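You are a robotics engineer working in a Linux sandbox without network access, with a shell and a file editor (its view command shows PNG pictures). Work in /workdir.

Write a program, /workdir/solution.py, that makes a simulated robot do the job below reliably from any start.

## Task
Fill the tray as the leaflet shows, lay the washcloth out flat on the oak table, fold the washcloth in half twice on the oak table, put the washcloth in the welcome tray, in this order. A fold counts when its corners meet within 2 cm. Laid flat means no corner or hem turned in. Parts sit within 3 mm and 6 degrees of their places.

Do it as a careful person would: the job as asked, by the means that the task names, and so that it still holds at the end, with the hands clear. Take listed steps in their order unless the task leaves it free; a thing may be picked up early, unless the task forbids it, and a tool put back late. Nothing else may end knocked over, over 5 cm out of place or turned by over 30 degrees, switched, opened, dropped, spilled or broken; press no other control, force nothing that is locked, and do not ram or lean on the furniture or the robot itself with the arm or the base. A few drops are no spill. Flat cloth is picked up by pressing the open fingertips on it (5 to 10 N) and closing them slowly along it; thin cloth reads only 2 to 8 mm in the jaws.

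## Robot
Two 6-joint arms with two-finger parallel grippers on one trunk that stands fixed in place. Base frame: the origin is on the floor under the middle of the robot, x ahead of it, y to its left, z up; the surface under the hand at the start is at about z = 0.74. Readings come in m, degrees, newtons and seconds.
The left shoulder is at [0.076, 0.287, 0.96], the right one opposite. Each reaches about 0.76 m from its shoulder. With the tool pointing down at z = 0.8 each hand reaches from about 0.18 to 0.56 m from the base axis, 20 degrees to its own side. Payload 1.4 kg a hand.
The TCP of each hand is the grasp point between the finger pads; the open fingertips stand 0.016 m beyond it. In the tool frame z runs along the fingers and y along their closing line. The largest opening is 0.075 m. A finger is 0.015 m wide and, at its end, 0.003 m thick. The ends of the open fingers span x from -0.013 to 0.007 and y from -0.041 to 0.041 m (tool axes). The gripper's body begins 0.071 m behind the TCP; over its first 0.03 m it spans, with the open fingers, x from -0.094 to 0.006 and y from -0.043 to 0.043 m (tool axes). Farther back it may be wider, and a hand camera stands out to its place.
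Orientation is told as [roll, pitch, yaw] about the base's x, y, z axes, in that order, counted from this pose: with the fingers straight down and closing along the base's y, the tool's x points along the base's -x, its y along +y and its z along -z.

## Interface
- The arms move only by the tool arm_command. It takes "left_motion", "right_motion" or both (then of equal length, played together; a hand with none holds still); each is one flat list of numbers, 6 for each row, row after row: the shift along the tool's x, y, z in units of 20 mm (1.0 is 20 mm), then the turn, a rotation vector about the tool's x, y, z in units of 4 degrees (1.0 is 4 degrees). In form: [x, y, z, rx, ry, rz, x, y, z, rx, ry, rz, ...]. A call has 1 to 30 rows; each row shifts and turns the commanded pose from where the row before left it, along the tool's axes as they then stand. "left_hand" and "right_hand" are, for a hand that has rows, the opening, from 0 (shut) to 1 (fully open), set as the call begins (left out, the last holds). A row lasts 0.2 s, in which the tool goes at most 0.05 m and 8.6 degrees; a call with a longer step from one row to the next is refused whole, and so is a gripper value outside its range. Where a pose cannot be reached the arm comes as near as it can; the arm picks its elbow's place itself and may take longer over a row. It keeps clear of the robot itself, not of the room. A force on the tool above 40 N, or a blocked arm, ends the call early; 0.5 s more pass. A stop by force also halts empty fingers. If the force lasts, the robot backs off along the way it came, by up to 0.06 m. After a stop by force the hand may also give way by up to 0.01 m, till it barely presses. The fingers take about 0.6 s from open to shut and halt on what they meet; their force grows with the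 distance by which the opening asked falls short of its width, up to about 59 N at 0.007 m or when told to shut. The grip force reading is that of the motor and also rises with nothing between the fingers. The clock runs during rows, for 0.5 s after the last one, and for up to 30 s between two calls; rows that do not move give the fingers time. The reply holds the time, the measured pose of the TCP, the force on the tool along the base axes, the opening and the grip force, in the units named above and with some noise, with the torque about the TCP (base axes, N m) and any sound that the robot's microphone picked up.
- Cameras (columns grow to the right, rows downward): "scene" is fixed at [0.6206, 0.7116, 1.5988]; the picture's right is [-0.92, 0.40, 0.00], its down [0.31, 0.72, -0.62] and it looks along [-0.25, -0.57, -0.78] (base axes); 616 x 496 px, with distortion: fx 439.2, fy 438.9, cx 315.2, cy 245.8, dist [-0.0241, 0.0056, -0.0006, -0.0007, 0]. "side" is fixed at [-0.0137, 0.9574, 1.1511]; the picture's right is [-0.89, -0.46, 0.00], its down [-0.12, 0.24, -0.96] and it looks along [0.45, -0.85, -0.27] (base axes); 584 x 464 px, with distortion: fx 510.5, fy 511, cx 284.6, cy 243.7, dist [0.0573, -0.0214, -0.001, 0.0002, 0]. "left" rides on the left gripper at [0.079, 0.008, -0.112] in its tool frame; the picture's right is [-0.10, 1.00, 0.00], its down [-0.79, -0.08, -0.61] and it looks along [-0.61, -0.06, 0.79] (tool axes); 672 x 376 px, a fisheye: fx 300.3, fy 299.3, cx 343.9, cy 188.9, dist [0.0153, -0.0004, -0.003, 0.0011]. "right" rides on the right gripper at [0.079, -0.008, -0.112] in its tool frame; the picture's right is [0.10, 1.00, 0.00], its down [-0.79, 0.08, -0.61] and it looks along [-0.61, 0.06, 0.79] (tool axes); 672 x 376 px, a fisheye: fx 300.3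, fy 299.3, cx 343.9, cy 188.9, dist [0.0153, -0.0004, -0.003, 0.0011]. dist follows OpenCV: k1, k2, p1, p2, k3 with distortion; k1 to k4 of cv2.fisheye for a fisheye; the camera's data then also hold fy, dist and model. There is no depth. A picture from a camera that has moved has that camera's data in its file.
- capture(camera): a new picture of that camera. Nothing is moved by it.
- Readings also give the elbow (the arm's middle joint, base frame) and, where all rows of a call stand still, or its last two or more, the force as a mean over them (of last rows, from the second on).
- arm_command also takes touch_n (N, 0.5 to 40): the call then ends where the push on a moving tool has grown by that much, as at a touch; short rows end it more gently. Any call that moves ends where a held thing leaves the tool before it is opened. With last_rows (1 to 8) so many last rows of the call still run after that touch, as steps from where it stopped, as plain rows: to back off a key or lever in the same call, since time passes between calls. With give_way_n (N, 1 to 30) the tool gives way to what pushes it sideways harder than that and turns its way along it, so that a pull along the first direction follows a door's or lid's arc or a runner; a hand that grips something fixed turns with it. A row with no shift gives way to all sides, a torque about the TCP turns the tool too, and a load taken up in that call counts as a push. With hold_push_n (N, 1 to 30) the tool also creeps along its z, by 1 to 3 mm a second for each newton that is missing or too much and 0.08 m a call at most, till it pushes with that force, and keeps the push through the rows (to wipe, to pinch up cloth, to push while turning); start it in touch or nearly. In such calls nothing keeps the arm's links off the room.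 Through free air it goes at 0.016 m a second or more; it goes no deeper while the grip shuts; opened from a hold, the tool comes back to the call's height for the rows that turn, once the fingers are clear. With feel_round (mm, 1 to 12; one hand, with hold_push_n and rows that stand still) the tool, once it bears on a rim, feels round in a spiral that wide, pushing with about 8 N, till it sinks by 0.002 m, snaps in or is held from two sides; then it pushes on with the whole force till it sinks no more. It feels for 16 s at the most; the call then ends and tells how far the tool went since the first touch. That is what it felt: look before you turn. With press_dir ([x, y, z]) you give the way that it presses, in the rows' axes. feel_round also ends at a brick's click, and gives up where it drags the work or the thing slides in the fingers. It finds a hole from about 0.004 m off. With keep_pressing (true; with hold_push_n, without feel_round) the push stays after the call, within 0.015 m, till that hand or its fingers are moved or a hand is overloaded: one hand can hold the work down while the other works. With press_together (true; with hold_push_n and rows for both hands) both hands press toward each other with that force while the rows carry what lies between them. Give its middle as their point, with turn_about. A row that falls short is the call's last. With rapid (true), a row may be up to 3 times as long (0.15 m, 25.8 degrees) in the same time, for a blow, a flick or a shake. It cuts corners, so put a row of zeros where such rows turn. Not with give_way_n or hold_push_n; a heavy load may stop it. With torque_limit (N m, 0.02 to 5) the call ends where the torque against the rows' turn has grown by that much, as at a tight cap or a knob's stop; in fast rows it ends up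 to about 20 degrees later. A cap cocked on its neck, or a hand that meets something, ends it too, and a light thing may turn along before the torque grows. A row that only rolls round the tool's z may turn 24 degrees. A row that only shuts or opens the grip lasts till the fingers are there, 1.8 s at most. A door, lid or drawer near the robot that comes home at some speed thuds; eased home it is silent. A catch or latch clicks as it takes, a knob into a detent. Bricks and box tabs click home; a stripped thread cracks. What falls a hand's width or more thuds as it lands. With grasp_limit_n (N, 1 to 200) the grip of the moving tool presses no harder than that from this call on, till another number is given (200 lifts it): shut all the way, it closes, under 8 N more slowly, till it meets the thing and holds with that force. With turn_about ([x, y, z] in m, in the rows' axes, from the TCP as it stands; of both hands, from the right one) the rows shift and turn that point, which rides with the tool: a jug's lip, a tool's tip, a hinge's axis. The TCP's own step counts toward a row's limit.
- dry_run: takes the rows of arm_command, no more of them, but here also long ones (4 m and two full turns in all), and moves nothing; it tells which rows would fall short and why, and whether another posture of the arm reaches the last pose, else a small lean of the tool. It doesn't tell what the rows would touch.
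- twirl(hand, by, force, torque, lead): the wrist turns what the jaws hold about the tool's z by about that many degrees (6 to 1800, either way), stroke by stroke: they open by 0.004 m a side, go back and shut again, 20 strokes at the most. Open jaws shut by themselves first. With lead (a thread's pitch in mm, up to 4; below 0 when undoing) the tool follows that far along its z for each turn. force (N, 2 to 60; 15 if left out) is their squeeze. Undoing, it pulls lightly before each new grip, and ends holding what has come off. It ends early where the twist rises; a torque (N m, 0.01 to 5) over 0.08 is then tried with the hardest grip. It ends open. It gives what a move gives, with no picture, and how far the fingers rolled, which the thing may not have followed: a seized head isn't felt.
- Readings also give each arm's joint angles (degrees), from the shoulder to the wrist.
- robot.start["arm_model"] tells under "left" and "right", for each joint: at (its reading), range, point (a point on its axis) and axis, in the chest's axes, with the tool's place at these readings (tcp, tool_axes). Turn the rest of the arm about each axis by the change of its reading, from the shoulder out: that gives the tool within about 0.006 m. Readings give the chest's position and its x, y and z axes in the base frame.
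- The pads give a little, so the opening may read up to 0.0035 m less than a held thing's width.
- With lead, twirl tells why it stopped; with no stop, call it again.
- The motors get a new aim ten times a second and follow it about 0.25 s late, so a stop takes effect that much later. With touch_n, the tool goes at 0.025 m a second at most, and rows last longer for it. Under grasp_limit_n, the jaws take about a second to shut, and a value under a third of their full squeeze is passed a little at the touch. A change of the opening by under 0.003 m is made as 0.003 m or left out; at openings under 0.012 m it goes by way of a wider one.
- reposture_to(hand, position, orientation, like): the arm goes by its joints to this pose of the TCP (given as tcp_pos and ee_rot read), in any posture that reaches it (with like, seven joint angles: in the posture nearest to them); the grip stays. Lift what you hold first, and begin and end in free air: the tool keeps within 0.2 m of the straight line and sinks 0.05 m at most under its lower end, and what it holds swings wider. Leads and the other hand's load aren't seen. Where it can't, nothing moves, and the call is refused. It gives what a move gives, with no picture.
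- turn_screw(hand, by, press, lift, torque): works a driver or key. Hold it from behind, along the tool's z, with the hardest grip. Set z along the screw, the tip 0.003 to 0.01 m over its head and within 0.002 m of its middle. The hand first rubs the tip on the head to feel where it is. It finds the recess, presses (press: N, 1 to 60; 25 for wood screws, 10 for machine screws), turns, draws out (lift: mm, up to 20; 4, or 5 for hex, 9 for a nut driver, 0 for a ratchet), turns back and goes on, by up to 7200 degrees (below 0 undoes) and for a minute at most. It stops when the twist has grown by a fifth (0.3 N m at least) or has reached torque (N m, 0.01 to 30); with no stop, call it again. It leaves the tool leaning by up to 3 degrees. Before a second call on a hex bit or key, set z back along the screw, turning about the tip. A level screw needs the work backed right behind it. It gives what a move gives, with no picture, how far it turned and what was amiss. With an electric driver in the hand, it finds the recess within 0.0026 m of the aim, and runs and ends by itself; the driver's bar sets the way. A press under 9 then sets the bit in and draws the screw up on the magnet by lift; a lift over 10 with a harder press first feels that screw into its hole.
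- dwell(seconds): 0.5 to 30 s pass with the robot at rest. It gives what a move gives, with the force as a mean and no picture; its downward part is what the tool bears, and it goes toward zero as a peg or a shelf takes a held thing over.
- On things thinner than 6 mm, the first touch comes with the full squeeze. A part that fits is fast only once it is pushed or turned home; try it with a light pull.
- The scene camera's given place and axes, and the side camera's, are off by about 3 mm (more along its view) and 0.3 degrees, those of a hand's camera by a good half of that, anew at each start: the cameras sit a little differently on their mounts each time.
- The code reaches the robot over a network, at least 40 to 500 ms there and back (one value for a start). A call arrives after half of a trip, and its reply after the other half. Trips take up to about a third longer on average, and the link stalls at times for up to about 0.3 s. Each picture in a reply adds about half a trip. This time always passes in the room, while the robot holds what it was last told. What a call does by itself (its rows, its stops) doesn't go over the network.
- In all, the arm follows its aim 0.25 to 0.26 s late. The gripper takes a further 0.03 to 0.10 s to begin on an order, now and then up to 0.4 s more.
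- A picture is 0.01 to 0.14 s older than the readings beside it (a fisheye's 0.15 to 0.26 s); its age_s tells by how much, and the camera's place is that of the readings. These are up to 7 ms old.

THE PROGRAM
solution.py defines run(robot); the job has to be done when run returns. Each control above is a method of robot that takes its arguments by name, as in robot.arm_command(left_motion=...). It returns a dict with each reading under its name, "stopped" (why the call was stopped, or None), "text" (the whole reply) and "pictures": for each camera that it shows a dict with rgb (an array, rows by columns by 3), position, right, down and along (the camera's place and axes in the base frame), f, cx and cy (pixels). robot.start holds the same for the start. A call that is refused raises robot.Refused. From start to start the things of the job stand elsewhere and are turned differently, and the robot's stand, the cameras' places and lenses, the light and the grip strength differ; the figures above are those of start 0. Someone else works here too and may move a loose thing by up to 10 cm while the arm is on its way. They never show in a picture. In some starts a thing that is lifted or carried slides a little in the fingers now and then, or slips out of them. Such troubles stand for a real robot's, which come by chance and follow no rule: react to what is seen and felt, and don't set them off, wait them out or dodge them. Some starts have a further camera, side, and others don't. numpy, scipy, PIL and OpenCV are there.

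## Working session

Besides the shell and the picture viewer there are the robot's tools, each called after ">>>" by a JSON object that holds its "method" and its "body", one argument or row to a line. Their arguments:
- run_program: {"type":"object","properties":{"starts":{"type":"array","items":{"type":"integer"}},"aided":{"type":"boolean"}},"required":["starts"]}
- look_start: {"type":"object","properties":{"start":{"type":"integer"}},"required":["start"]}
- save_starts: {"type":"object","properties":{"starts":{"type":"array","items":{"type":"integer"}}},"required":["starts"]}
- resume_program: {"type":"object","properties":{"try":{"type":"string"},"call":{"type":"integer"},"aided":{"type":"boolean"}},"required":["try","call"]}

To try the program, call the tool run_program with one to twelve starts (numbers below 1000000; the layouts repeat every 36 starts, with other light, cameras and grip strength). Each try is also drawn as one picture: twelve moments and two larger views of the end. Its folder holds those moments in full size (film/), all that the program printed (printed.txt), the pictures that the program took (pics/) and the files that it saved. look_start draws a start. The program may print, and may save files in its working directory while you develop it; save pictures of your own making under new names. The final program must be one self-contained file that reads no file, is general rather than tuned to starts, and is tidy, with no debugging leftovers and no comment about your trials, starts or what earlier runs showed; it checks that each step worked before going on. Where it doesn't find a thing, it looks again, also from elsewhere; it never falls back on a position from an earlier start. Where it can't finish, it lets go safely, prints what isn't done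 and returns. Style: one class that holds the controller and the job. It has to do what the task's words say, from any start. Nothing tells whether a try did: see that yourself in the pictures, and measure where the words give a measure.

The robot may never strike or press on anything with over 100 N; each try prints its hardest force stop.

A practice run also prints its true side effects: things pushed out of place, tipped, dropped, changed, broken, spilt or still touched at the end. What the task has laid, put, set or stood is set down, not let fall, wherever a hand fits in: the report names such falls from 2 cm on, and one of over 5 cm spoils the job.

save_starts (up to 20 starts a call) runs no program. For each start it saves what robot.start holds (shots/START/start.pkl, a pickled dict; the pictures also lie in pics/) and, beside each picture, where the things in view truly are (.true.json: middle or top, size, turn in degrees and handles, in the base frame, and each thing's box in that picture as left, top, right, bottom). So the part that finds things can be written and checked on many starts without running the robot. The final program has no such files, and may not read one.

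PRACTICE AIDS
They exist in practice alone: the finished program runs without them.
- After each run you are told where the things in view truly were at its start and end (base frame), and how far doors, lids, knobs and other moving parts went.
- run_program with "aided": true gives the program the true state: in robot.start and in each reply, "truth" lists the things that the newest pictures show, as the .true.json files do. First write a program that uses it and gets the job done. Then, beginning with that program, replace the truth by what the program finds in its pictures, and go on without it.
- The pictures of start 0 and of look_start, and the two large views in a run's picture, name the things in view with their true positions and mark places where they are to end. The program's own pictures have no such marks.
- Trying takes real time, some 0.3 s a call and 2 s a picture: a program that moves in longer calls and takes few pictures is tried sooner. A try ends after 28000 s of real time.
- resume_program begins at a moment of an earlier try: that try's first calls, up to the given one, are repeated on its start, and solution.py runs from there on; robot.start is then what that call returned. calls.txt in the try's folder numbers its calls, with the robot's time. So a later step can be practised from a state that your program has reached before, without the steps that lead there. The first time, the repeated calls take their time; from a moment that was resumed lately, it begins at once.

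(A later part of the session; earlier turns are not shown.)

```bash
cd /workdir/dev; cat src/d_plan.py
```

```text
    # ------------------------------------------------------------------ keeping clear

    def body(self, hand, q, width):
        """Centres and radii of balls that cover the hand and the arm at these joint readings."""
        place, axes = self.true_pose(hand, q)
        shoulder, elbow, end, wrist = self.chain(hand, q)[2]
        finger = FINGER + [0, width / 2, 0]
        local = np.concatenate([finger, finger * [1, -1, 1], BALLS[:, :3]])
        points = place[..., None, :] + local @ np.swapaxes(axes, -1, -2)
        links = np.stack([elbow + share * (end - elbow) for share in (0, 0.25, 0.5, 0.75, 1)], -2)
        return np.concatenate([points, links], -2), np.r_[np.zeros(2 * len(finger)), BALLS[:, 3], np.full(5, 0.045)]

    def ground(self, points):
        """Distance from points to the table and the tray."""
        height = points[..., 2] - TABLE
        if self.tray is None:
            return height
        local = self.tray_local(points)
        solid = np.maximum((abs(local[..., :2]) - TRAY_HALF).max(-1), height - TRAY_TOP)
        bay = np.maximum((abs(local[..., :2] - (BAY[0], 0)) - BAY[1:]).max(-1), BAY_FLOOR - height)
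        return np.minimum(height, np.maximum(solid, -bay))

    def gap(self, points, skip=()):
        """Distance from points to the things that are known to stand on the table."""
        gaps = np.ones(points.shape[:-1])
        for name, thing in self.things.items():
            for x, y, radius, top in thing["posts"] * (name not in skip):
                gaps = np.minimum(gaps, np.maximum(np.hypot(points[..., 0] - x, points[..., 1] - y) - radius, points[..., 2] - top))
        return gaps

    def trunk(self, hand, q, points, other):
        """Distance from the points of an arm's body to the robot's plate and pole and to both upper arms, the other in this posture."""
        x, y, z = np.moveaxis(points, -1, 0)
        beyond = np.stack([x, abs(y), z], -1) - PLATE
        gaps = np.minimum(size(np.clip(beyond, 0, None)) + np.minimum(beyond.max(-1), 0), np.hypot(x, y) - 0.01)
        own = self.upper_arm(hand, q, points)
        own[..., -5:] = 1
        return np.minimum(np.minimum(gaps, own), self.upper_arm(OTHER[hand], other, points) - 0.035)

    def upper_arm(self, hand, q, points):
        """Distance from points to an arm's base and upper arm."""
        shoulder, elbow = (joint[..., None, :] for joint in self.chain(hand, q)[2][:2])
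        along = np.clip(((points - shoulder) * unit(elbow - shoulder)).sum(-1, keepdims=True), 0, self.arm[hand]["upper"])
        base = self.arm[hand]["base"]
        return np.minimum(size(points - shoulder - along * unit(elbow - shoulder)) - 0.035,
                          np.maximum(size(points[..., :2] - base[:2]) - 0.06, points[..., 2] - base[2] - 0.02))

    def room(self, hand, q, width=None, skip=(), low=False):
        """Free distance round an arm at these joint readings; below zero where it touches or cannot go.

        Unless low, it has to keep above everything that may stand on the table.
        """
        points, radii = self.body(hand, q, self.width(hand) if width is None else width)
        if low:
            ground = self.ground(points)
            gaps = np.where((radii == 0) & (ground > 0), 1, ground)
        else:
            gaps = points[..., 2] - TABLE - CLUTTER
        gaps = np.minimum(gaps, self.gap(points, skip))
        gaps = np.minimum(gaps, self.backdrop + 0.25 * (points[..., 2] - TABLE) - points[..., 0])
        other = OTHER[hand]
        posture = self.rest(other) if "arm" in skip else self.joints(other)
        room = (np.minimum(gaps, self.trunk(hand, q, points, posture) - GUARD) - radii).min(-1)
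        if "arm" not in skip:
            room = np.minimum(room, self.apart((points, radii), self.body(other, posture, self.width(other))) - 0.05)
        for shunned in self.shunned[hand]:
            room = np.where(abs(q - shunned)[..., :5].max(-1) < 0.1, -1, room)
        return np.minimum(room, (self.slack(hand, q) - 1.5) / 100)

    @staticmethod
    def apart(one, other):
        """Least distance between two bodies."""
        coarse = np.r_[1, 9, 16, 24, 30, 32, 36, 38:49]
        spans = size(one[0][..., coarse, None, :] - other[0][..., None, coarse, :])
        return (spans - one[1][coarse, None] - other[1][coarse]).min((-1, -2))

    def route(self, hand, goal, step=0.04, below=0.0, skip=()):
        """A free joint track to a posture, arching over what is in the way; None if there is none."""
        start = self.solve(hand, *self.aim[hand])
        share = np.linspace(0, 1, 41)[:, None]
        arch = np.sin(np.pi * share) ** 0.7
        for rise, fold, swing in itertools.product((0, 0.12, 0.25, 0.4, 0.6), (0, -0.3, 0.3), (0, -0.4)):
            track = start + share * (goal - start) + arch * [swing, -rise, fold, 0, 0, 0]
            room = self.room(hand, track, skip=skip)
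            place, axes = self.true_pose(hand, track)
            if below:
                room = np.minimum(room, place[:, 2] - below - TABLE - CLUTTER + 0.01)
            if room[-1] > -0.005 and room.min() >= min(0.02, room[0] - 0.002, room[-1] - 0.002):
                rows = np.r_[0, np.cumsum(self.strides(place, axes, step, min(7.5, 250 * step)) + 1e-6)]
                return self.resample(np.linspace(0, rows[-1], int(rows[-1]) + 2)[1:], rows, track)
        return None

    def travel(self, hand, goal, grip=None, **options):
        """Take an arm to a posture through free air; the other one makes way unless it is at work."""
        track = self.route(hand, goal, **options)
        if track is None and OTHER[hand] not in self.busy:
            self.park(OTHER[hand])
            track = self.route(hand, goal, **options)
        if track is None:
            raise RuntimeError(f"no free way for the {hand} arm")
        if self.play({hand: track}, None if grip is None else {hand: grip}):
            raise RuntimeError(f"the {hand} arm was stopped on its way")

    def rest(self, hand):
        """The posture in which an arm is out of the way."""
        side = self.arm[hand]["side"]
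        return self.solve(hand, np.array([0.25, -0.5 * side, 1.02]), facing(-45 * side, -10))

    def park(self, hand):
        if not np.allclose(self.joints(hand), self.rest(hand), atol=0.1):
            track = self.route(hand, self.rest(hand))
            if track is None or self.play({hand: track}):
                raise RuntimeError(f"the {hand} arm cannot get out of the way")

    # ------------------------------------------------------------------ choosing where to look from

    def vantage(self, hand, points, distance, slant, unlike, differ, count=2500):
        """A posture whose camera shows the points from about this far and this many degrees off the vertical.

        unlike holds earlier views to differ from, by a chord of directions. Returns its cost, the posture and the share of the points shown.
        """
        points = np.asarray(points, float).reshape(-1, 3)
        middle, dice = points.mean(0), self.dice
        offset, facing_axes = self.mount[hand]
        lens = dict(self.robot.start["pictures"][hand], place=np.zeros(3), axes=np.eye(3))
        free = cv2.erode(np.pad(self.free_pixels(hand, JAW).astype(np.uint8), 1), np.ones((25, 25), np.uint8))[1:-1, 1:-1]
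        pixels = dice.permutation(np.argwhere(free[::4, ::4]))[:count, ::-1] * 4.0
        out = heading(middle - self.arm[hand]["base"])
        tilt = facing(out, dice.uniform(-60, 25, count), dice.uniform(-35, 35, count))
        axes = tilt @ turn(dice.uniform(-2, 2, count)[:, None] * UP)
        sight = ((axes @ facing_axes) @ self.rays(lens, pixels)[..., None])[..., 0]
        far = dice.uniform(0.85, 1.5, count)
        q = self.joints_for(hand, middle - sight * (distance * far)[:, None] - axes @ offset, axes)
        cost = abs(np.degrees(np.arccos(-sight[:, 2])) - slant) / 40 + abs(np.log(far)) * 1.5
        cost += abs(q - self.joints(hand)).max(1) * 0.1
        for view in unlike:
            cost += np.clip(1 - size(sight - unit(middle - view["place"])) / differ, 0, 1) * differ / 0.6
            if view["camera"] == hand:
                cost += 0.5 * np.clip(1 - abs(q[:, 5] - view["q"][5]), 0, 1)
        usable = self.slack(hand, q) > 4
        if not usable.any():
            return np.inf, None, 0.0
        q, cost = q[usable], cost[usable]
        place, axes = self.camera_pose(hand, *self.true_pose(hand, q))
        shown = self.sample(free, self.project(dict(lens, place=place[:, None], axes=axes), points)).mean(1)
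        cost += 4 * (1 - shown)
        order = np.argsort(cost)[:300]
        line = middle + unit(place[order] - middle)[:, None] * np.arange(0.04, 0.2, 0.015)[:, None]
        blocked = self.gap(line)
        if OTHER[hand] in self.busy:
            balls, radii = self.body(OTHER[hand], self.joints(OTHER[hand]), self.width(OTHER[hand]))
            blocked = np.minimum(blocked, (size(line[..., None, :] - balls) - radii).min(-1))
        cost[order] += 1.5 * ramp(blocked.min(1), 0.015, 0)
        order = order[self.room(hand, q[order], JAW, skip=["arm"] * (OTHER[hand] not in self.busy)) > 0.02]
        order = order[np.argsort(cost[order])]
        return (cost[order[0]], q[order[0]], shown[order[0]]) if len(order) else (np.inf, None, 0.0)

    def observe(self, hands, points, distance, slant=0.0, unlike=(), differ=0.6):
        """Take the better placed of these hands to where its camera shows the points, and look; None if neither can."""
        for _ in range(3):
            options = {hand: self.vantage(hand, points, distance, slant, unlike, differ) for hand in hands if hand not in self.busy}
            hand = min(options, key=lambda hand: options[hand][0] + 0.2 * (hand != self.last_moved))
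            _, q, shown = options[hand]
            if shown < 0.3:
                break
            try:
                if OTHER[hand] not in self.busy:
                    self.park(OTHER[hand])
                self.travel(hand, q, JAW)
                return self.look(hand)
            except RuntimeError:
                self.shunned[hand].append(q)
        return None

    @staticmethod
    def patch(middle, half, z=TABLE):
        """Points that span a level square or rectangle."""
        return spot(middle, z) + np.array(list(itertools.product((-1, 0, 1), (-1, 0, 1), [0]))) * spot(np.ones(2) * half, 0)

    def find_tray(self):
        """Rough pose of the tray, from the first pictures or else from a look round."""
        views = [self.view_of(name, picture) for name, picture in self.robot.start["pictures"].items() if name != "side"]
        views.sort(key=lambda view: view["camera"] != "scene")
        for view in views:
            self.tray = self.spot_tray(view)
            if self.tray is not None:
                return
        for hand, y in (("right", -0.25), ("left", 0.1), ("right", -0.45)):
            view = self.observe([hand], self.patch((0.45, y), 0.2), 0.45, 15)
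            self.tray = view and self.spot_tray(view)
            if self.tray is not None:
                return
        raise RuntimeError("the tray is not to be seen")

    def get_bearings(self):
        """Look at the tray from many postures of each arm, to learn where it is and how the arms err."""
        self.find_tray()
        self.backdrop = self.tray[0] + 0.34
        views = []
        for hand in ("right", "left"):
            fitted = []
            for attempt in range(12):
                outline = self.tray_points([[x, y, TRAY_TOP] for x in (-0.14, 0, 0.14) for y in (-0.1, 0, 0.1)])
                view = self.observe([hand], outline, (0.3, 0.22)[attempt % 2], (20, 35, 10)[attempt % 3], fitted)
                if view is None:
                    continue
                if not self.sightings:
                    rough = self.spot_tray(view)
                    self.tray = self.tray if rough is None else rough
                if self.learn_from(view, 3 if fitted else 7) is not None:
                    self.calibrate()
                    fitted.append(view)
                if len(fitted) == 6:
                    break
            else:
                raise RuntimeError(f"the {hand} camera cannot make out the tray")
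            views += fitted
        return [self.view_of(view["camera"], view) for view in views]
```

```bash
cd /workdir/dev; cat src/f_find.py; cat exp/all.py; cat exp/lib.py | head -80; cat go.sh
```

```text
    # ------------------------------------------------------------------ finding the parts

    def likeness(self, view, name):
        """Per pixel, from 0 to 1: how much it has the colour of a thing."""
        if view.get("sought") != name:
            red, blue, bright = np.moveaxis(self.tints(view), -1, 0)
            off_wood = red + blue
            if name == "yellow flask":
                like = ramp(-off_wood, 0.12, 0.3) * ramp(red, 0.05, 0.15)
            elif name == "pink flask":
                like = ramp(off_wood, 0.18, 0.38) * ramp(red - blue, 0, 0.15) * ramp(blue, -0.25, -0.1)
            elif name == "blue flask":
                like = ramp(blue - red, 0.25, 0.45) * ramp(off_wood, 0.35, 0.25) * ramp(bright, -0.1, -0.4)
            elif name == "soap":
                like = ramp(-off_wood, 0.07, 0.18) * ramp(red, 0.08, 0)
            elif name == "flower":
                like = ramp(-off_wood, 0.15, 0.35) * ramp(red, -0.05, -0.2)
            elif name == "cloth":
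                like = ramp(off_wood, 0.3, 0.5) * ramp(blue - red, 0.05, 0.2) * ramp(blue, 0.25, 0.4)
            elif name == "vase":
                around = cv2.morphologyEx(bright, cv2.MORPH_CLOSE, np.ones((91, 91), np.uint8))
                like = ramp(around - bright, 0.35, 0.7) * ramp(red, 0.25, 0.15) * ramp(abs(off_wood), 0.3, 0.2) * ramp(blue - red, 0.55, 0.4)
            else:
                like = ramp(abs(off_wood), 0.25, 0.15) * ramp(abs(red), 0.3, 0.2)
            view.update(sought=name, likeness=np.float32(like))
        return view["likeness"]

    def pinholes(self, view):
        """Per pixel, from 0 to 1: how much it is a small dark hole in a lighter face."""
        bright = np.ascontiguousarray(self.tints(view)[..., 2])
        lines = [np.ones((1, 15)), np.ones((15, 1)), np.eye(11), np.eye(11)[::-1]]
        around = np.min([cv2.morphologyEx(bright, cv2.MORPH_CLOSE, np.uint8(line)) for line in lines], 0)
        return cv2.dilate(np.float32(ramp(around - bright, 0.15, 0.6)), np.ones((5, 5), np.uint8))

    def mark(self, view, name, place, axes, reach):
        """A part's mark: its point, the shift in pixels at which a picture shows it, and how it stands out (-inf if out of sight)."""
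        height, radius, tint = PARTS[name]["mark"]
        point = place + height * axes[:, 2]
        sight = unit(view["place"] - point)
        if sight @ axes[:, 2] < 0.15 or not self.in_sight(view, point[None])[0]:
            return point, np.zeros(2), -np.inf
        circle = radius * toward(np.arange(12) * 30.0)[:, :2] @ np.linalg.svd([sight if name == "flower" else axes[:, 2]])[2][1:]
        marks = np.linspace(-reach, reach, 2 * int(min(2 * reach, 16)) + 1)
        shifts = np.stack(np.meshgrid(marks, marks), -1).reshape(-1, 1, 2)
        image = np.ascontiguousarray(self.tints(view)[..., tint])
        inner, outer = (self.sample(image, self.project(view, point + ring) + shifts)
                        for ring in (np.concatenate([0.2 * circle[::3], 0.6 * circle]), 1.5 * circle))
        depth = np.partition(outer, 2, axis=1)[:, 2] - inner.mean(1)
        weight = np.clip(depth - 0.6 * depth.max(), 1e-9, None) * (size(shifts[:, 0] - shifts[depth.argmax()]) < 5)
        return point, weight @ shifts[:, 0] / weight.sum(), depth.max()

    def outline(self, view, name, place, axes):
        """Where a part's tinted surface ends in a picture: points, outward normals and lengths; and its facets."""
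        part = PARTS[name]
        points = place + part["mesh"] @ axes.T
        pixels = self.project(view, points)
        after, beside = np.roll(points, -1, 1), np.roll(pixels, -1, 1)
        one, two = beside[1:] - pixels[:-1], pixels[1:] - beside[:-1]
        area = (one[..., 1] * two[..., 0] - one[..., 0] * two[..., 1]) / 2
        shown = np.int8((area > 0) & part["tinted"][:, None])
        rings, sides = np.diff(np.pad(shown, ((1, 1), (0, 0))), axis=0), np.roll(shown, 1, 1) - shown
        middles = np.concatenate([((points + after) / 2)[rings != 0], ((points[:-1] + points[1:]) / 2)[sides != 0]])
        along = np.concatenate([((beside - pixels) * rings[..., None])[rings != 0],
                                ((pixels[1:] - pixels[:-1]) * sides[..., None])[sides != 0]])
        facets = ((points[:-1] + after[1:]) / 2)[shown > 0]
        lengths, areas = size(along), area[shown > 0]
        if part["crown"] is not None and (view["place"] - place) @ axes[:, 2] > part["crown"][0, 2]:
            cover = np.zeros(view["free"].shape, np.float32)
            cv2.fillConvexPoly(cover, cv2.convexHull(np.int32(self.project(view, place + part["crown"] @ axes.T))), 1)
            lengths = lengths * (1 - self.sample(cover, self.project(view, middles)))
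            areas = areas * (1 - self.sample(cover, self.project(view, facets)))
        return middles, unit(along[:, ::-1] * [-1, 1]), lengths * self.in_sight(view, middles), facets, areas * self.in_sight(view, facets)

    def in_sight(self, view, points):
        """Which points are in a picture's free pixels and neither behind the tray nor inside the seated vase."""
        rays = view["place"] - points
        rise = (TABLE + TRAY_TOP - points[:, 2:]) / np.maximum(rays[:, 2:], 1e-3)
        local = self.tray_local(points + rise * rays)
        over_tray = (abs(local[:, :2]) < TRAY_HALF).all(1) & ~(abs(local[:, :2] - (BAY[0], 0)) < BAY[1:]).all(1)
        hidden = over_tray & (rise[:, 0] > 0)
        if "vase" in self.seated:
            within = points - self.seat("vase")[0]
            hidden |= (size(within[:, :2]) < 0.012) & (within[:, 2] < VASE_HEIGHT - 0.0005)
        return self.clear(view, self.project(view, points)) & ~hidden

    def steps(self, view, name, pixels, normals, reach):
        """How far along the normals a part's edge lies from these pixels, and how clear it is."""
        if "smooth" not in view:
            view["smooth"] = cv2.GaussianBlur(view["rgb"].astype(np.float32), (0, 0), 0.7)
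        offsets = np.linspace(-reach, reach, 25)
        half = max(0.75, reach / 6)
        inner, outer = (pixels + (offsets + shift)[:, None, None] * normals for shift in (-half, half))
        colours = [self.sample(view["smooth"], side) for side in (inner, outer)]
        response = size(colours[0] - colours[1]) / (size(colours[0] + colours[1]).mean(0) / 2 + 20)
        mix = PARTS[name]["mix"]
        if mix is not None:
            fall = (self.sample(self.tints(view), inner) - self.sample(self.tints(view), outer)) @ np.float32(mix)
            response = np.sqrt(response * np.clip(fall, 0, None))
            if reach > 3:
                response *= 0.2 + 0.8 * self.sample(self.likeness(view, name), inner - 1.5 * normals)
        return self.peaks(response, offsets)

    def evidence(self, view, name, place, axes, reach):
        """Points of a part's outline and mark, directions in the picture, how far off they show, their sizes and clearness."""
        points, normals, lengths = self.outline(view, name, place, axes)[:3]
        miss = strength = np.zeros(len(points))
        if lengths.sum() > 10:
            miss, strength = self.steps(view, name, self.project(view, points), normals, reach)
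        rows = [(points, normals, miss, np.minimum(lengths, 8), ramp(strength, 0.02, 0.08))]
        if PARTS[name]["mark"]:
            point, shift, depth = self.mark(view, name, place, axes, reach)
            if np.isfinite(depth):
                rows.append(([point] * 2, np.eye(2), shift, np.full(2, 6 / size(point - view["place"])), np.full(2, ramp(depth, 0.2, MARKED))))
        return [np.concatenate(column) for column in zip(*rows)]

    def fit_part(self, views, name, place, axes, leeway, reaches=(10, 6, 4, 2.5, 2)):
        """The pose near a guess at which a part's outline matches the pictures, and how well it does (0 to 1).

        leeway holds, as columns, the shifts and turns by which the guess may be off.
        """
        pivot = PARTS[name]["balls"][:, :3].mean(0)
        middle, first, moved = place + axes @ pivot, axes, np.zeros(leeway.shape[1])
        if not views:
            return place, axes, 0.0
        for reach in reaches:
            rows = []
            for view in views:
                points, normals, miss, lengths, clear = self.evidence(view, name, place, axes, reach)
                shifts = leeway[:3].T[:, None] + np.cross(leeway[3:].T[:, None], points - place - axes @ pivot)
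                effect = ((self.project(view, points + 0.01 * shifts) - self.project(view, points)) * normals).sum(-1).T / 0.01
                rows.append((effect, miss, lengths, lengths * clear))
            effect, miss, lengths, weight = (np.concatenate(column) for column in zip(*rows))
            trust = weight
            for _ in range(4):
                change = np.linalg.solve(effect.T @ (effect * trust[:, None] / 8) + np.eye(len(moved)), effect.T @ (trust * miss / 8) - moved)
                rest = miss - effect @ change
                trust = weight / (1 + (3 * rest / reach) ** 2)
            moved += change
            axes = turn(leeway[3:] @ moved) @ first
            place = middle + leeway[:3] @ moved - axes @ pivot
        filled = np.array([18.0, 30.0])
        for view in views:
            facets, areas = self.outline(view, name, place, axes)[3:]
            if len(facets):
                filled += areas @ self.sample(self.likeness(view, name), self.project(view, facets)), areas.sum()
        return place, axes, float(weight @ ramp(abs(rest), 1.6, 0.8) / max(lengths.sum(), 40) * ramp(filled[0] / filled[1], 0.1, 0.6))

    @staticmethod
    def resting(name, axes, shift=0.01, settle=0.0):
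        """The leeway of a part that rests on a level face; settle lets it sink, rise and lean."""
        spins = PARTS[name]["square"] or abs(axes[2, 2]) < 0.9
        return np.diag([shift, shift, 0.0007 + settle, 0.005 + 15 * settle, 0.005 + 15 * settle, 0.3 * spins + 1e-6])

    def floor(self, xy):
        """Height of the table, the tray's top or the bay's floor at a spot."""
        local = self.tray_local(spot(xy, TABLE))
        if (abs(local[:2] - (BAY[0], 0)) < BAY[1:]).all():
            return TABLE + BAY_FLOOR
        return TABLE + TRAY_TOP * (abs(local[:2]) < TRAY_HALF).all()

    @staticmethod
    def attitudes(name, fallen):
        """The axes with which a part may rest."""
        upright = [turn(np.radians(yaw) * UP) for yaw in (range(0, 90 if name == "block" else 180, 22) if PARTS[name]["square"] else [0])]
        if name == "soap":
            return upright + [axes @ turn([np.pi / 2, 0, 0]) for axes in upright * fallen]
        lean = turn([0, np.radians(75 if name == "flower" else 90), 0])
        lies = name == "flower" or fallen and name != "block"
        upright += [turn([np.pi, 0, 0])] * (fallen and name == "flower")
        return upright + [turn(np.radians(yaw) * UP) @ lean for yaw in range(0, 360 * lies, 15 if name == "flower" else 30)]

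    def candidates(self, views, name, count=3):
        """Spots on the table at which the pictures agree in showing the colour of a part."""
        cell = 0.005
        heights = {"vase": (0.022, 0.036), "flower": (0.012,), "soap": (0.016,), "block": (0.028,)}.get(name, (0.012, 0.053))
        grid = self.level_grid((0.15, -0.6), (0.82, 0.42), TABLE, cell)
        votes, seen = np.zeros((2, len(heights)) + grid.shape[:2])
        for view, (k, height) in itertools.product(views, enumerate(heights)):
            pixels = self.project(view, grid + height * UP)
            like = self.pinholes(view) if name == "block" else self.likeness(view, name)
            weight = self.clear(view, pixels) * np.minimum(1, 0.35 / size(grid - view["place"])) ** 2
            found = self.sample(cv2.GaussianBlur(like, (0, 0), 1.5), pixels)
            if name != "block":
                found = ndimage.gaussian_filter(found, 0.8) - ndimage.uniform_filter(found, 17)
            votes[k] += weight * found
            seen[k] += weight
        score = (votes / (seen + 0.15)).mean(0)
        if name == "block":
            score *= (abs(self.tray_local(grid)[..., :2]) > TRAY_HALF).any(-1)
        score *= grid[..., 0] < self.backdrop
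        for other in self.things.keys() & {"soap"} - {name}:
            score *= size((grid - self.middle(other))[..., :2]) > 0.03
        spots = []
        for _ in range(count):
            best = grid.reshape(-1, 3)[score.argmax()]
            if score.max() > 0.04:
                spots.append(best)
            score[size(grid - best) < 0.04] = 0
        return spots

    def open_end(self, views, place, axes):
        """The vase's pose, turned over if the pictures show its bore at the other end, and whether they show the bore."""
        poses = [(place, axes), (place + VASE_HEIGHT * axes[:, 2], axes * [1, -1, -1])]
        depths = [max(self.mark(view, "vase", *pose, 6)[2] for view in views) for pose in poses]
        if max(depths) > MARKED:
            return *poses[np.argmax(depths)], True
        return *poses[int(np.isfinite(depths[0]))], False

    def find(self, views, name, fallen=False, clues=()):
        """The best pose of a part in these pictures, at a clue or elsewhere, with its match; None if nothing is like it."""
        part, found = PARTS[name], []
        pivot = part["balls"][:, :3].mean(0)
        for guess in self.candidates(views, name, 6 if name in ("vase", "block") else 3) + [spot(clue, TABLE) for clue in clues]:
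            showing = [view for view in views if self.in_sight(view, guess + np.array([[0, 0, 0.03]]))[0]]
            showing = sorted(showing, key=lambda view: size(view["place"] - guess))[:4]
            trials = []
            for axes in self.attitudes(name, fallen) * bool(showing):
                mesh = part["mesh"] @ axes.T
                tinted = mesh[:-1][part["tinted"]].mean((0, 1))
                place = spot(guess - tinted, self.floor(guess) - mesh[..., 2].min())
                trials.append(self.fit_part(showing[:2], name, place, axes, self.resting(name, axes), (14, 8, 4)))
            for place, axes, _ in sorted(trials, key=lambda trial: -trial[2])[:3] * 4:
                spin = turn(self.dice.normal(0, 0.25) * UP)
                place, axes = place + axes @ pivot - spin @ axes @ pivot + spot(self.dice.normal(0, 0.008, 2), 0), spin @ axes
                trials.append(self.fit_part(showing[:2], name, place, axes, self.resting(name, axes), (14, 8, 4)))
            for place, axes, _ in sorted(trials, key=lambda trial: -trial[2])[:3]:
                place, axes, _ = self.fit_part(showing, name, place, axes, self.resting(name, axes), (6, 4, 2.5, 2))
                matches = [self.fit_part([view], name, place, axes, self.resting(name, axes) / 5, (4, 2.5, 2))[2] for view in showing]
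                match = np.mean(sorted(matches)[-3:])
                if name == "block":
                    match *= 0.3 + 0.7 * ramp(max(self.mark(view, name, place, axes, 4)[2] for view in showing), 0.2, MARKED)
                if name == "vase":
                    place, axes, sure = self.open_end(showing, place, axes)
                    match *= 1 if sure else 0.6 if fallen else 0.3
                found.append((place, axes, match * (0.85 if name == "soap" and abs(axes[2, 2]) < 0.9 else 1)))
        return max(found, key=lambda trial: trial[2], default=None)
def experiment(H):
    H.patience = 8
    H.work()
def spread_of(H):
    C = H.corners()[:, :2]
    return (np.sort(size(C[:, None] - C)[np.triu_indices(4, 1)]) * 1000).round().astype(int)
#!/bin/bash
# go.sh EXP RUN CALL "python assignments"
cd /workdir/dev; python3 build.py $1; printf '\nRESUME = ("%s", %s)\n%s\n' "$2" "$3" "$4" >> /workdir/solution.py
```

```bash
cd /workdir/dev; sed -n 1,290p src/h_cloth.py
```

```text
    # ------------------------------------------------------------------ seeing the cloth

    def footprint(self, views, middle, half, height=0.004):
        """The cloth's outline near a spot, counterclockwise in even steps, and where the pictures cut it off; None if it is not there."""
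        grid = self.level_grid(np.subtract(middle[:2], half), np.add(middle[:2], half), TABLE + height, STEP)
        votes, seen = np.zeros((2,) + grid.shape[:2])
        for view in views:
            pixels = self.project(view, grid)
            weight = self.clear(view, pixels) * unit(view["place"] - grid)[..., 2] ** 16
            votes += weight * self.sample(self.likeness(view, "cloth"), pixels)
            seen += weight
        mask = ndimage.gaussian_filter(votes / (seen + 1e-12), 0.6) > 0.5
        contours = cv2.findContours(np.uint8(ndimage.binary_closing(mask, iterations=2) | mask), cv2.RETR_EXTERNAL, cv2.CHAIN_APPROX_NONE)[0]
        contour = max(contours, key=cv2.contourArea, default=None)
        if contour is None or cv2.contourArea(contour) * STEP ** 2 < 0.001:
            return None, None
        j, i = contour[:, 0].T
        points = np.c_[ndimage.gaussian_filter1d(grid[i, j], 1, axis=0, mode="wrap"), ~ndimage.binary_erosion(seen > 1e-9, iterations=2)[i, j]]
        points = points if enclosed(points) > 0 else points[::-1]
        run = np.cumsum(size((points - np.roll(points, 1, 0))[:, :2]))
        points = self.resample(np.arange(0, run[-1], STEP), run, points, period=run[-1])
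        return points[:, :3], points[:, 3] > 0

    def see_cloth(self, about, height=0.004):
        """The whole outline of the cloth, from as many pictures as it takes, beginning with these points."""
        views, places = [], [self.patch(self.site + [x, y, 0], 0.17) for x, y in ((0, 0), (0, 0.22), (0, -0.25), (0.2, 0))]
        for _ in range(8):
            views.append(self.observe(HANDS, about, 0.34, 0, views, 0.2))
            views = [view for view in views if view is not None]
            outline, cut = self.footprint(views, self.site, 0.55, height)
            if outline is not None and not cut.any():
                self.cloth_views = views
                return outline
            if outline is not None:
                about = np.r_[self.patch(outline[cut][cut.sum() // 2], 0.06), outline[cut][::10]]
            elif places:
                about = places.pop(0)
        raise RuntimeError("the washcloth is not to be seen")

    @staticmethod
    def tips(outline, cut=None):
        """The corners of an outline: index, point, angle and inward heading."""
        count = round(0.022 / STEP)
        before, after = (heading((np.roll(outline, shift, 0) - outline).T) for shift in (count, -count))
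        angle = (before - after) % 360
        sharpest = (angle == ndimage.minimum_filter1d(angle, count + 1, mode="wrap")) & (angle < 140)
        if cut is not None:
            sharpest &= ~ndimage.maximum_filter1d(cut, count + 1, mode="wrap")
        return [dict(index=k, point=outline[k], angle=angle[k], inward=after[k] + angle[k] / 2) for k in np.flatnonzero(sharpest)]

    @staticmethod
    def between(outline, one, two):
        """The stretch of an outline from one corner to another."""
        return np.roll(outline, -one["index"], 0)[:(two["index"] - one["index"]) % len(outline) + 1]

    def hems(self, outline):
        """Pairs of corners, with how unlike the ends of one whole hem they look."""
        pairs = []
        for one, two in itertools.permutations(self.tips(outline), 2):
            arc = self.between(outline, one, two)
            if size(arc[-1] - arc[0]) > 0.1:
                courses = np.unwrap(heading((arc[10:] - arc[:-10]).T), period=360)
                dents = np.clip(-np.diff(courses[::8]), 0, None).sum()
                blunt = sum(max(tip["angle"] - 95, 0) / 20 + max(70 - tip["angle"], 0) / 60 for tip in (one, two))
                doubled = sum(size((tip["point"] - point)[:2]) < 0.05 for tip in (one, two) for point in self.doubled)
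                pairs.append((abs(len(arc) * STEP - CLOTH) / 0.04 + dents / 50 + np.ptp(courses) / 100 + blunt + 1.5 * doubled, one, two))
        return sorted(pairs, key=lambda pair: pair[0])

    def square(self, outline):
        """The corners of a cloth that lies open, from the near left one on counterclockwise, and how far it is from flat."""
        tips = [tip for tip in self.tips(outline) if tip["angle"] < 115]
        if len(tips) != 4:
            return None, np.inf
        faults = [(1 - enclosed(outline) / CLOTH ** 2) * CLOTH]
        for one, two in zip(tips, tips[1:] + tips[:1]):
            arc = self.between(outline, one, two)
            faults += [CLOTH - size(arc[-1] - arc[0]), 1.3 * abs((arc - arc[0]) @ np.cross(UP, unit(arc[-1] - arc[0]))).max()]
        corners = np.array([tip["point"] - 0.002 * toward(tip["inward"]) for tip in tips])
        return np.roll(corners, -(corners[:, 0] - corners[:, 1]).argmin(), 0), max(faults)

    def tip_again(self, view, known):
        """The point at which to pinch a corner, from a closer picture; the corner may stand up from the table."""
        tips = []
        for height in (0.006, 0.022, 0.04):
            outline, cut = self.footprint([view], known["point"], 0.09, height)
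            tips += [(size((tip["point"] - known["point"])[:2]) + abs(wrap(tip["inward"] - known["inward"])) / 3000 + height / 3, tip)
                     for tip in ([] if outline is None else self.tips(outline, cut))]
        _, tip = min(tips + [(0.06, known)], key=lambda pair: pair[0])
        point = tip["point"] + 0.022 * toward(tip["inward"])
        if tip is known and self.sample(self.likeness(view, "cloth"), self.project(view, point[None]))[0] < 0.5:
            raise RuntimeError("the washcloth's corner is not where it was")
        self.say("tip again", tip is not known, (tip["point"] - known["point"]) * 1000)
        return point

    def box(self, outline):
        """Middle, forward and leftward directions and half sizes of the rectangle round an outline."""
        middle, _, angle = cv2.minAreaRect(np.float32(outline[:, :2]))
        ahead = toward(wrap(angle, 90))
        left = np.cross(UP, ahead)
        return spot(middle, TABLE), ahead, left, np.ptp(outline @ ahead) / 2, np.ptp(outline @ left) / 2

    def hem(self, view, point, out, reach=0.035):
        """How far beyond a point the cloth ends in a level direction; None if a picture does not show it."""
        offsets = np.arange(-reach, reach, 0.001)
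        lines = point + offsets[:, None, None] * out + np.linspace(-0.008, 0.008, 5)[:, None] * np.cross(UP, out)
        pixels = self.project(view, lines)
        like, free = self.sample(self.likeness(view, "cloth"), pixels) > 0.5, self.clear(view, pixels)
        ends = ndimage.binary_erosion(free, np.ones((5, 1)))[:-1] & like[:-1] & ~like[1:]
        found = [offsets[np.flatnonzero(column)[-1]] + 0.0005 for column in ends.T if column.any()]
        return np.median(found) if len(found) > 2 else None

    def corner(self, view, guess, one, two, reach=0.035):
        """Where a picture shows the corner whose hems face these two ways; None if it does not."""
        for _ in range(2):
            for out, other in ((one, two), (two, one)):
                beyond = self.hem(view, guess - 0.025 * other, out, reach)
                if beyond is None:
                    return None
                guess = guess + beyond * out
        return guess

    def find_site(self, views):
        """Choose where the cloth is to be spread: beside the tray, just inside the table's near edge."""
        grid = self.level_grid((0.13, self.tray[1] - 0.2), (self.tray[0] - 0.12, self.tray[1] + 0.45), TABLE, STEP)
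        rises, seen = np.zeros((2, len(grid) - 2))
        for view in views:
            pixels = self.project(view, grid)
            free = self.clear(view, pixels)
            bright, free = self.sample(self.tints(view), pixels)[..., 2], free[2:] & free[:-2]
            rises += (np.clip(bright[2:] - bright[:-2], -0.3, 0.3) * free).sum(1)
            seen += free.sum(1)
        self.edge = grid[(rises / (seen + 100)).argmax() + 1, 0, 0]
        self.site = np.array([max(self.edge + 0.034, 0.235) + CLOTH / 2, max(self.tray[1] + 0.29, 0.03), TABLE])

    # ------------------------------------------------------------------ handling the cloth

    def pinches(self, hand, point, across, opening, skews=(0,)):
        """Ways to pinch at a spot with the jaws closing about along a heading, the best first."""
        side, skew, pitch = (np.ravel(axis) for axis in np.meshgrid((90, -90), skews, np.arange(-45, 41, 5)))
        out = heading(point - self.arm[hand]["base"])
        yaws = out + wrap(across + side + skew - out)
        tools = facing(yaws, pitch)
        costs = self.strain(hand, spot(point, self.floor(point) + 0.004) - TIP * tools[..., 2], tools, np.full(len(yaws), opening), ())
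        costs += abs(skew) / 30 + abs(pitch + 5) / 30
        return [dict(hand=hand, point=point, yaw=yaws[k], tool=tools[k], cost=costs[k]) for k in np.argsort(costs)
                if np.isfinite(costs[k]) and point[0] - abs(tools[k, 0, 1]) * opening / 2 > self.edge - 0.002]

    def pair(self, options, opening):
        """The easiest two of these pinches, one for each hand, in which the hands keep apart; None if there are none."""
        best, bodies = {}, []
        for hand in HANDS:
            best[hand] = sorted(options[hand], key=lambda option: option["cost"])[:25]
            if not best[hand]:
                return None
            points, tools = (np.array([option[key] for option in best[hand]]) for key in ("point", "tool"))
            places = points - TIP * tools[..., 2]
            bodies.append(self.body(hand, np.stack([self.joints_for(hand, places + far * self.retreat(tools), tools) for far in (0, 0.1)], 1), opening))
        gaps = self.apart((bodies[0][0][:, None], bodies[0][1]), bodies[1]).min(-1)
        costs = np.where(gaps > 0.065, np.add.outer(*([option["cost"] for option in best[hand]] for hand in HANDS)), np.inf)
        choice = np.unravel_index(costs.argmin(), costs.shape)
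        return {hand: best[hand][k] for hand, k in zip(HANDS, choice)} if np.isfinite(costs.min()) else None

    def by_tips(self, hand, point, tool, ease=True):
        """The tool pose that brings the fingertips to a point."""
        tool = self.eased(hand, point - TIP * tool[:, 2], tool) if ease else tool
        return point - TIP * tool[:, 2], tool

    def clearance(self, poses, width):
        """Distance between the two arms at tool poses."""
        return self.apart(*(self.body(hand, self.joints_for(hand, *poses[hand]), width) for hand in HANDS))

    def abreast(self, points, tools):
        """Tool poses that bring both hands' fingertips to points, leaning apart as far as the hands need."""
        hinge = np.cross(UP, unit(points["left"] - points["right"]))
        for lean in np.radians(range(0, 60, 8)):
            poses = {hand: self.by_tips(hand, points[hand], turn(-self.arm[hand]["side"] * lean * hinge) @ tools[hand]) for hand in HANDS}
            if self.clearance(poses, 0.02) > 0.065:
                break
        return poses

    def hover(self, grips, opening):
        """Bring hands over the spots of their pinches, and look."""
        for hand in HANDS:
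            if hand not in grips:
                self.park(hand)
        for aside in np.arange(0, 0.07, 0.015):
            poses = {hand: self.clear_pose(hand, grip["point"] - TIP * grip["tool"][:, 2] - [0, aside * self.arm[hand]["side"], 0],
                                           grip["tool"], self.retreat(grip["tool"])) for hand, grip in grips.items()}
            if len(poses) < 2 or self.clearance(poses, JAW) > 0.06:
                break
        try:
            for hand, pose in poses.items():
                self.travel(hand, self.joints_for(hand, *pose), opening)
                self.busy.add(hand)
        finally:
            self.busy.clear()
        return {hand: self.look(hand) for hand in grips}

    def haul(self, paths, step=0.025, **options):
        """Straight moves with cloth in the jaws."""
        why = self.glide(paths, step, stray=0.06, **options)
        if why or min(self.width(hand) for hand in paths) < 0.001:
            raise RuntimeError(f"the washcloth is no longer held as it was: {why}")

    def press(self, grips, height, force):
        """Press the fingertips on the cloth; returns the tool poses at which they meet it."""
        poses = {hand: self.by_tips(hand, spot(grip["point"], self.floor(grip["point"]) + height), grip["tool"], False) for hand, grip in grips.items()}
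        if self.glide({hand: [(place + 0.04 * self.retreat(tool), tool), (place + 0.012 * UP, tool)] for hand, (place, tool) in poses.items()},
                      0.02, stray=0.03):
            raise RuntimeError("the hands cannot get down to the washcloth")
        rests = {hand: self.joints_for(hand, *pose) for hand, pose in poses.items()}
        self.play({hand: q + np.outer((0, 0.5, 1, 1), self.bearing(hand, q, -force * UP) - q) for hand, q in rests.items()})
        return poses

    def pinch(self, grips, height=0.002, force=8):
        """Press the open fingertips on the cloth, shut them and lift a little."""
        poses = self.press(grips, height, force)
        self.hold_still(list(grips), 2, 0.0, grasp_limit_n=200)
        self.play({hand: self.joints_for(hand, place + np.outer((0, 0.008, 0.016, 0.016), UP), np.array([tool] * 4))
                   for hand, (place, tool) in poses.items()})
        self.say("pinched", [round(self.width(hand) * 1000, 1) for hand in grips])
        if min(self.width(hand) for hand in grips) < 0.001:
            raise RuntimeError("the fingers have not caught the washcloth")

    def let_go(self, hands, opening, sweep=np.zeros(3)):
        """Open the jaws, draw them off the cloth and take the hands up; notes where they leave a corner that is doubled."""
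        self.doubled = [self.pose(hand)[0] for hand in hands if self.width(hand) > 0.0062]
        self.hold_still(hands, 1, opening)
        with contextlib.suppress(RuntimeError):
            ends = {hand: self.by_tips(hand, place + TIP * tool[:, 2] + sweep, tool) for hand, (place, tool) in zip(hands, map(self.goal, hands))}
            self.glide({hand: [end, self.clear_pose(hand, *end)] for hand, end in ends.items()}, 0.015, stray=0.06)
        self.withdraw(hands)

    def abandon_cloth(self):
        """After a mishap: lower whatever part of the cloth is still held onto its site, and let go."""
        holding = [hand for hand in HANDS if 0.001 < self.width(hand) < 0.02]
        for hand in HANDS:
            if hand not in holding:
                self.hold_still([hand], 1, 0.06)
                self.withdraw([hand])
        if holding:
            points, tools = ({hand: self.goal(hand)[k] for hand in holding} for k in (0, 1))
            middle = np.mean(list(points.values()), 0)
            shift = spot(np.clip(middle - self.site, -0.08, 0.08) + self.site - middle, 0) * (middle[2] > TABLE + 0.1)
            for share in (1, 0):
                ends = {hand: spot(point + shift, self.floor(point + shift) + 0.012 + share * (point[2] - TABLE - 0.02)) for hand, point in points.items()}
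                poses = self.abreast(ends, tools) if len(holding) == 2 else {hand: self.by_tips(hand, ends[hand], tools[hand]) for hand in holding}
                self.glide({hand: [pose] for hand, pose in poses.items()}, 0.02, stray=1)
            self.let_go(holding, 0.06)

    def span(self, pose):
        """Distance between the two hands' fingertips, as they stand or as commanded."""
        left, right = (place + TIP * tool[:, 2] for place, tool in map(pose, HANDS))
        return size(left - right)

    # ------------------------------------------------------------------ laying the cloth out

    def plan_spread(self, one, two):
        """The easiest way to take a hem by its two corners and bring it square before the robot; None if there is none."""
        chord, plans = heading(two["point"] - one["point"]), []
        for hands, way in ((HANDS, -1), (HANDS[::-1], 1)):
            swing, options = wrap(90 * way - chord), {}
            if abs(swing) > 110:
                continue
            for hand, tip, diagonal in zip(hands, (one, two), (45, 135)):
                options[hand] = self.pinches(hand, tip["point"] + 0.022 * toward(tip["inward"]), tip["inward"] + 90, 0.06, range(-60, 61, 15))
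                out = heading(self.site + [way * 0.13, -0.125 * self.arm[hand]["side"], 0] - self.arm[hand]["base"])
                for option in options[hand]:
                    off = option["yaw"] + swing + wrap(chord + diagonal - tip["inward"]) - out
                    option.update(tip=tip, end=out + np.clip(off, -80, 80), cost=option["cost"] + max(abs(off) - 80, 0) / 15)
            grips = self.pair(options, 0.06)
            if grips:
                plans.append(dict(grips=grips, way=way, cost=sum(grip["cost"] for grip in grips.values()) + abs(swing) / 90 + 3 * (way > 0)))
        return min(plans, key=lambda plan: plan["cost"], default=None)

    def spread(self, grips, way, **_):
        """Lift the cloth by two corners, pull the hem between them straight, and lay the cloth out while drawing it along."""
        for hand, view in self.hover(grips, 0.06).items():
            grips[hand]["point"] = self.tip_again(view, grips[hand]["tip"])
        self.pinch(grips)
        first, line = (grips["left"]["point"] + grips["right"]["point"]) / 2, spot(grips["left"]["point"] - grips["right"]["point"], 0)

        def poses(stations):
            """Paths through stations (middle, gap, share of the turn)."""
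            path = [self.abreast(
                {hand: middle - self.arm[hand]["side"] * gap / 2 * toward(90 + (1 - share) * wrap(heading(line) - 90)) for hand in HANDS},
                {hand: facing(grip["yaw"] + share * (grip["end"] - grip["yaw"]), -10) for hand, grip in grips.items()})
                for middle, gap, share in stations]
            return {hand: [station[hand] for station in path] for hand in HANDS}
```

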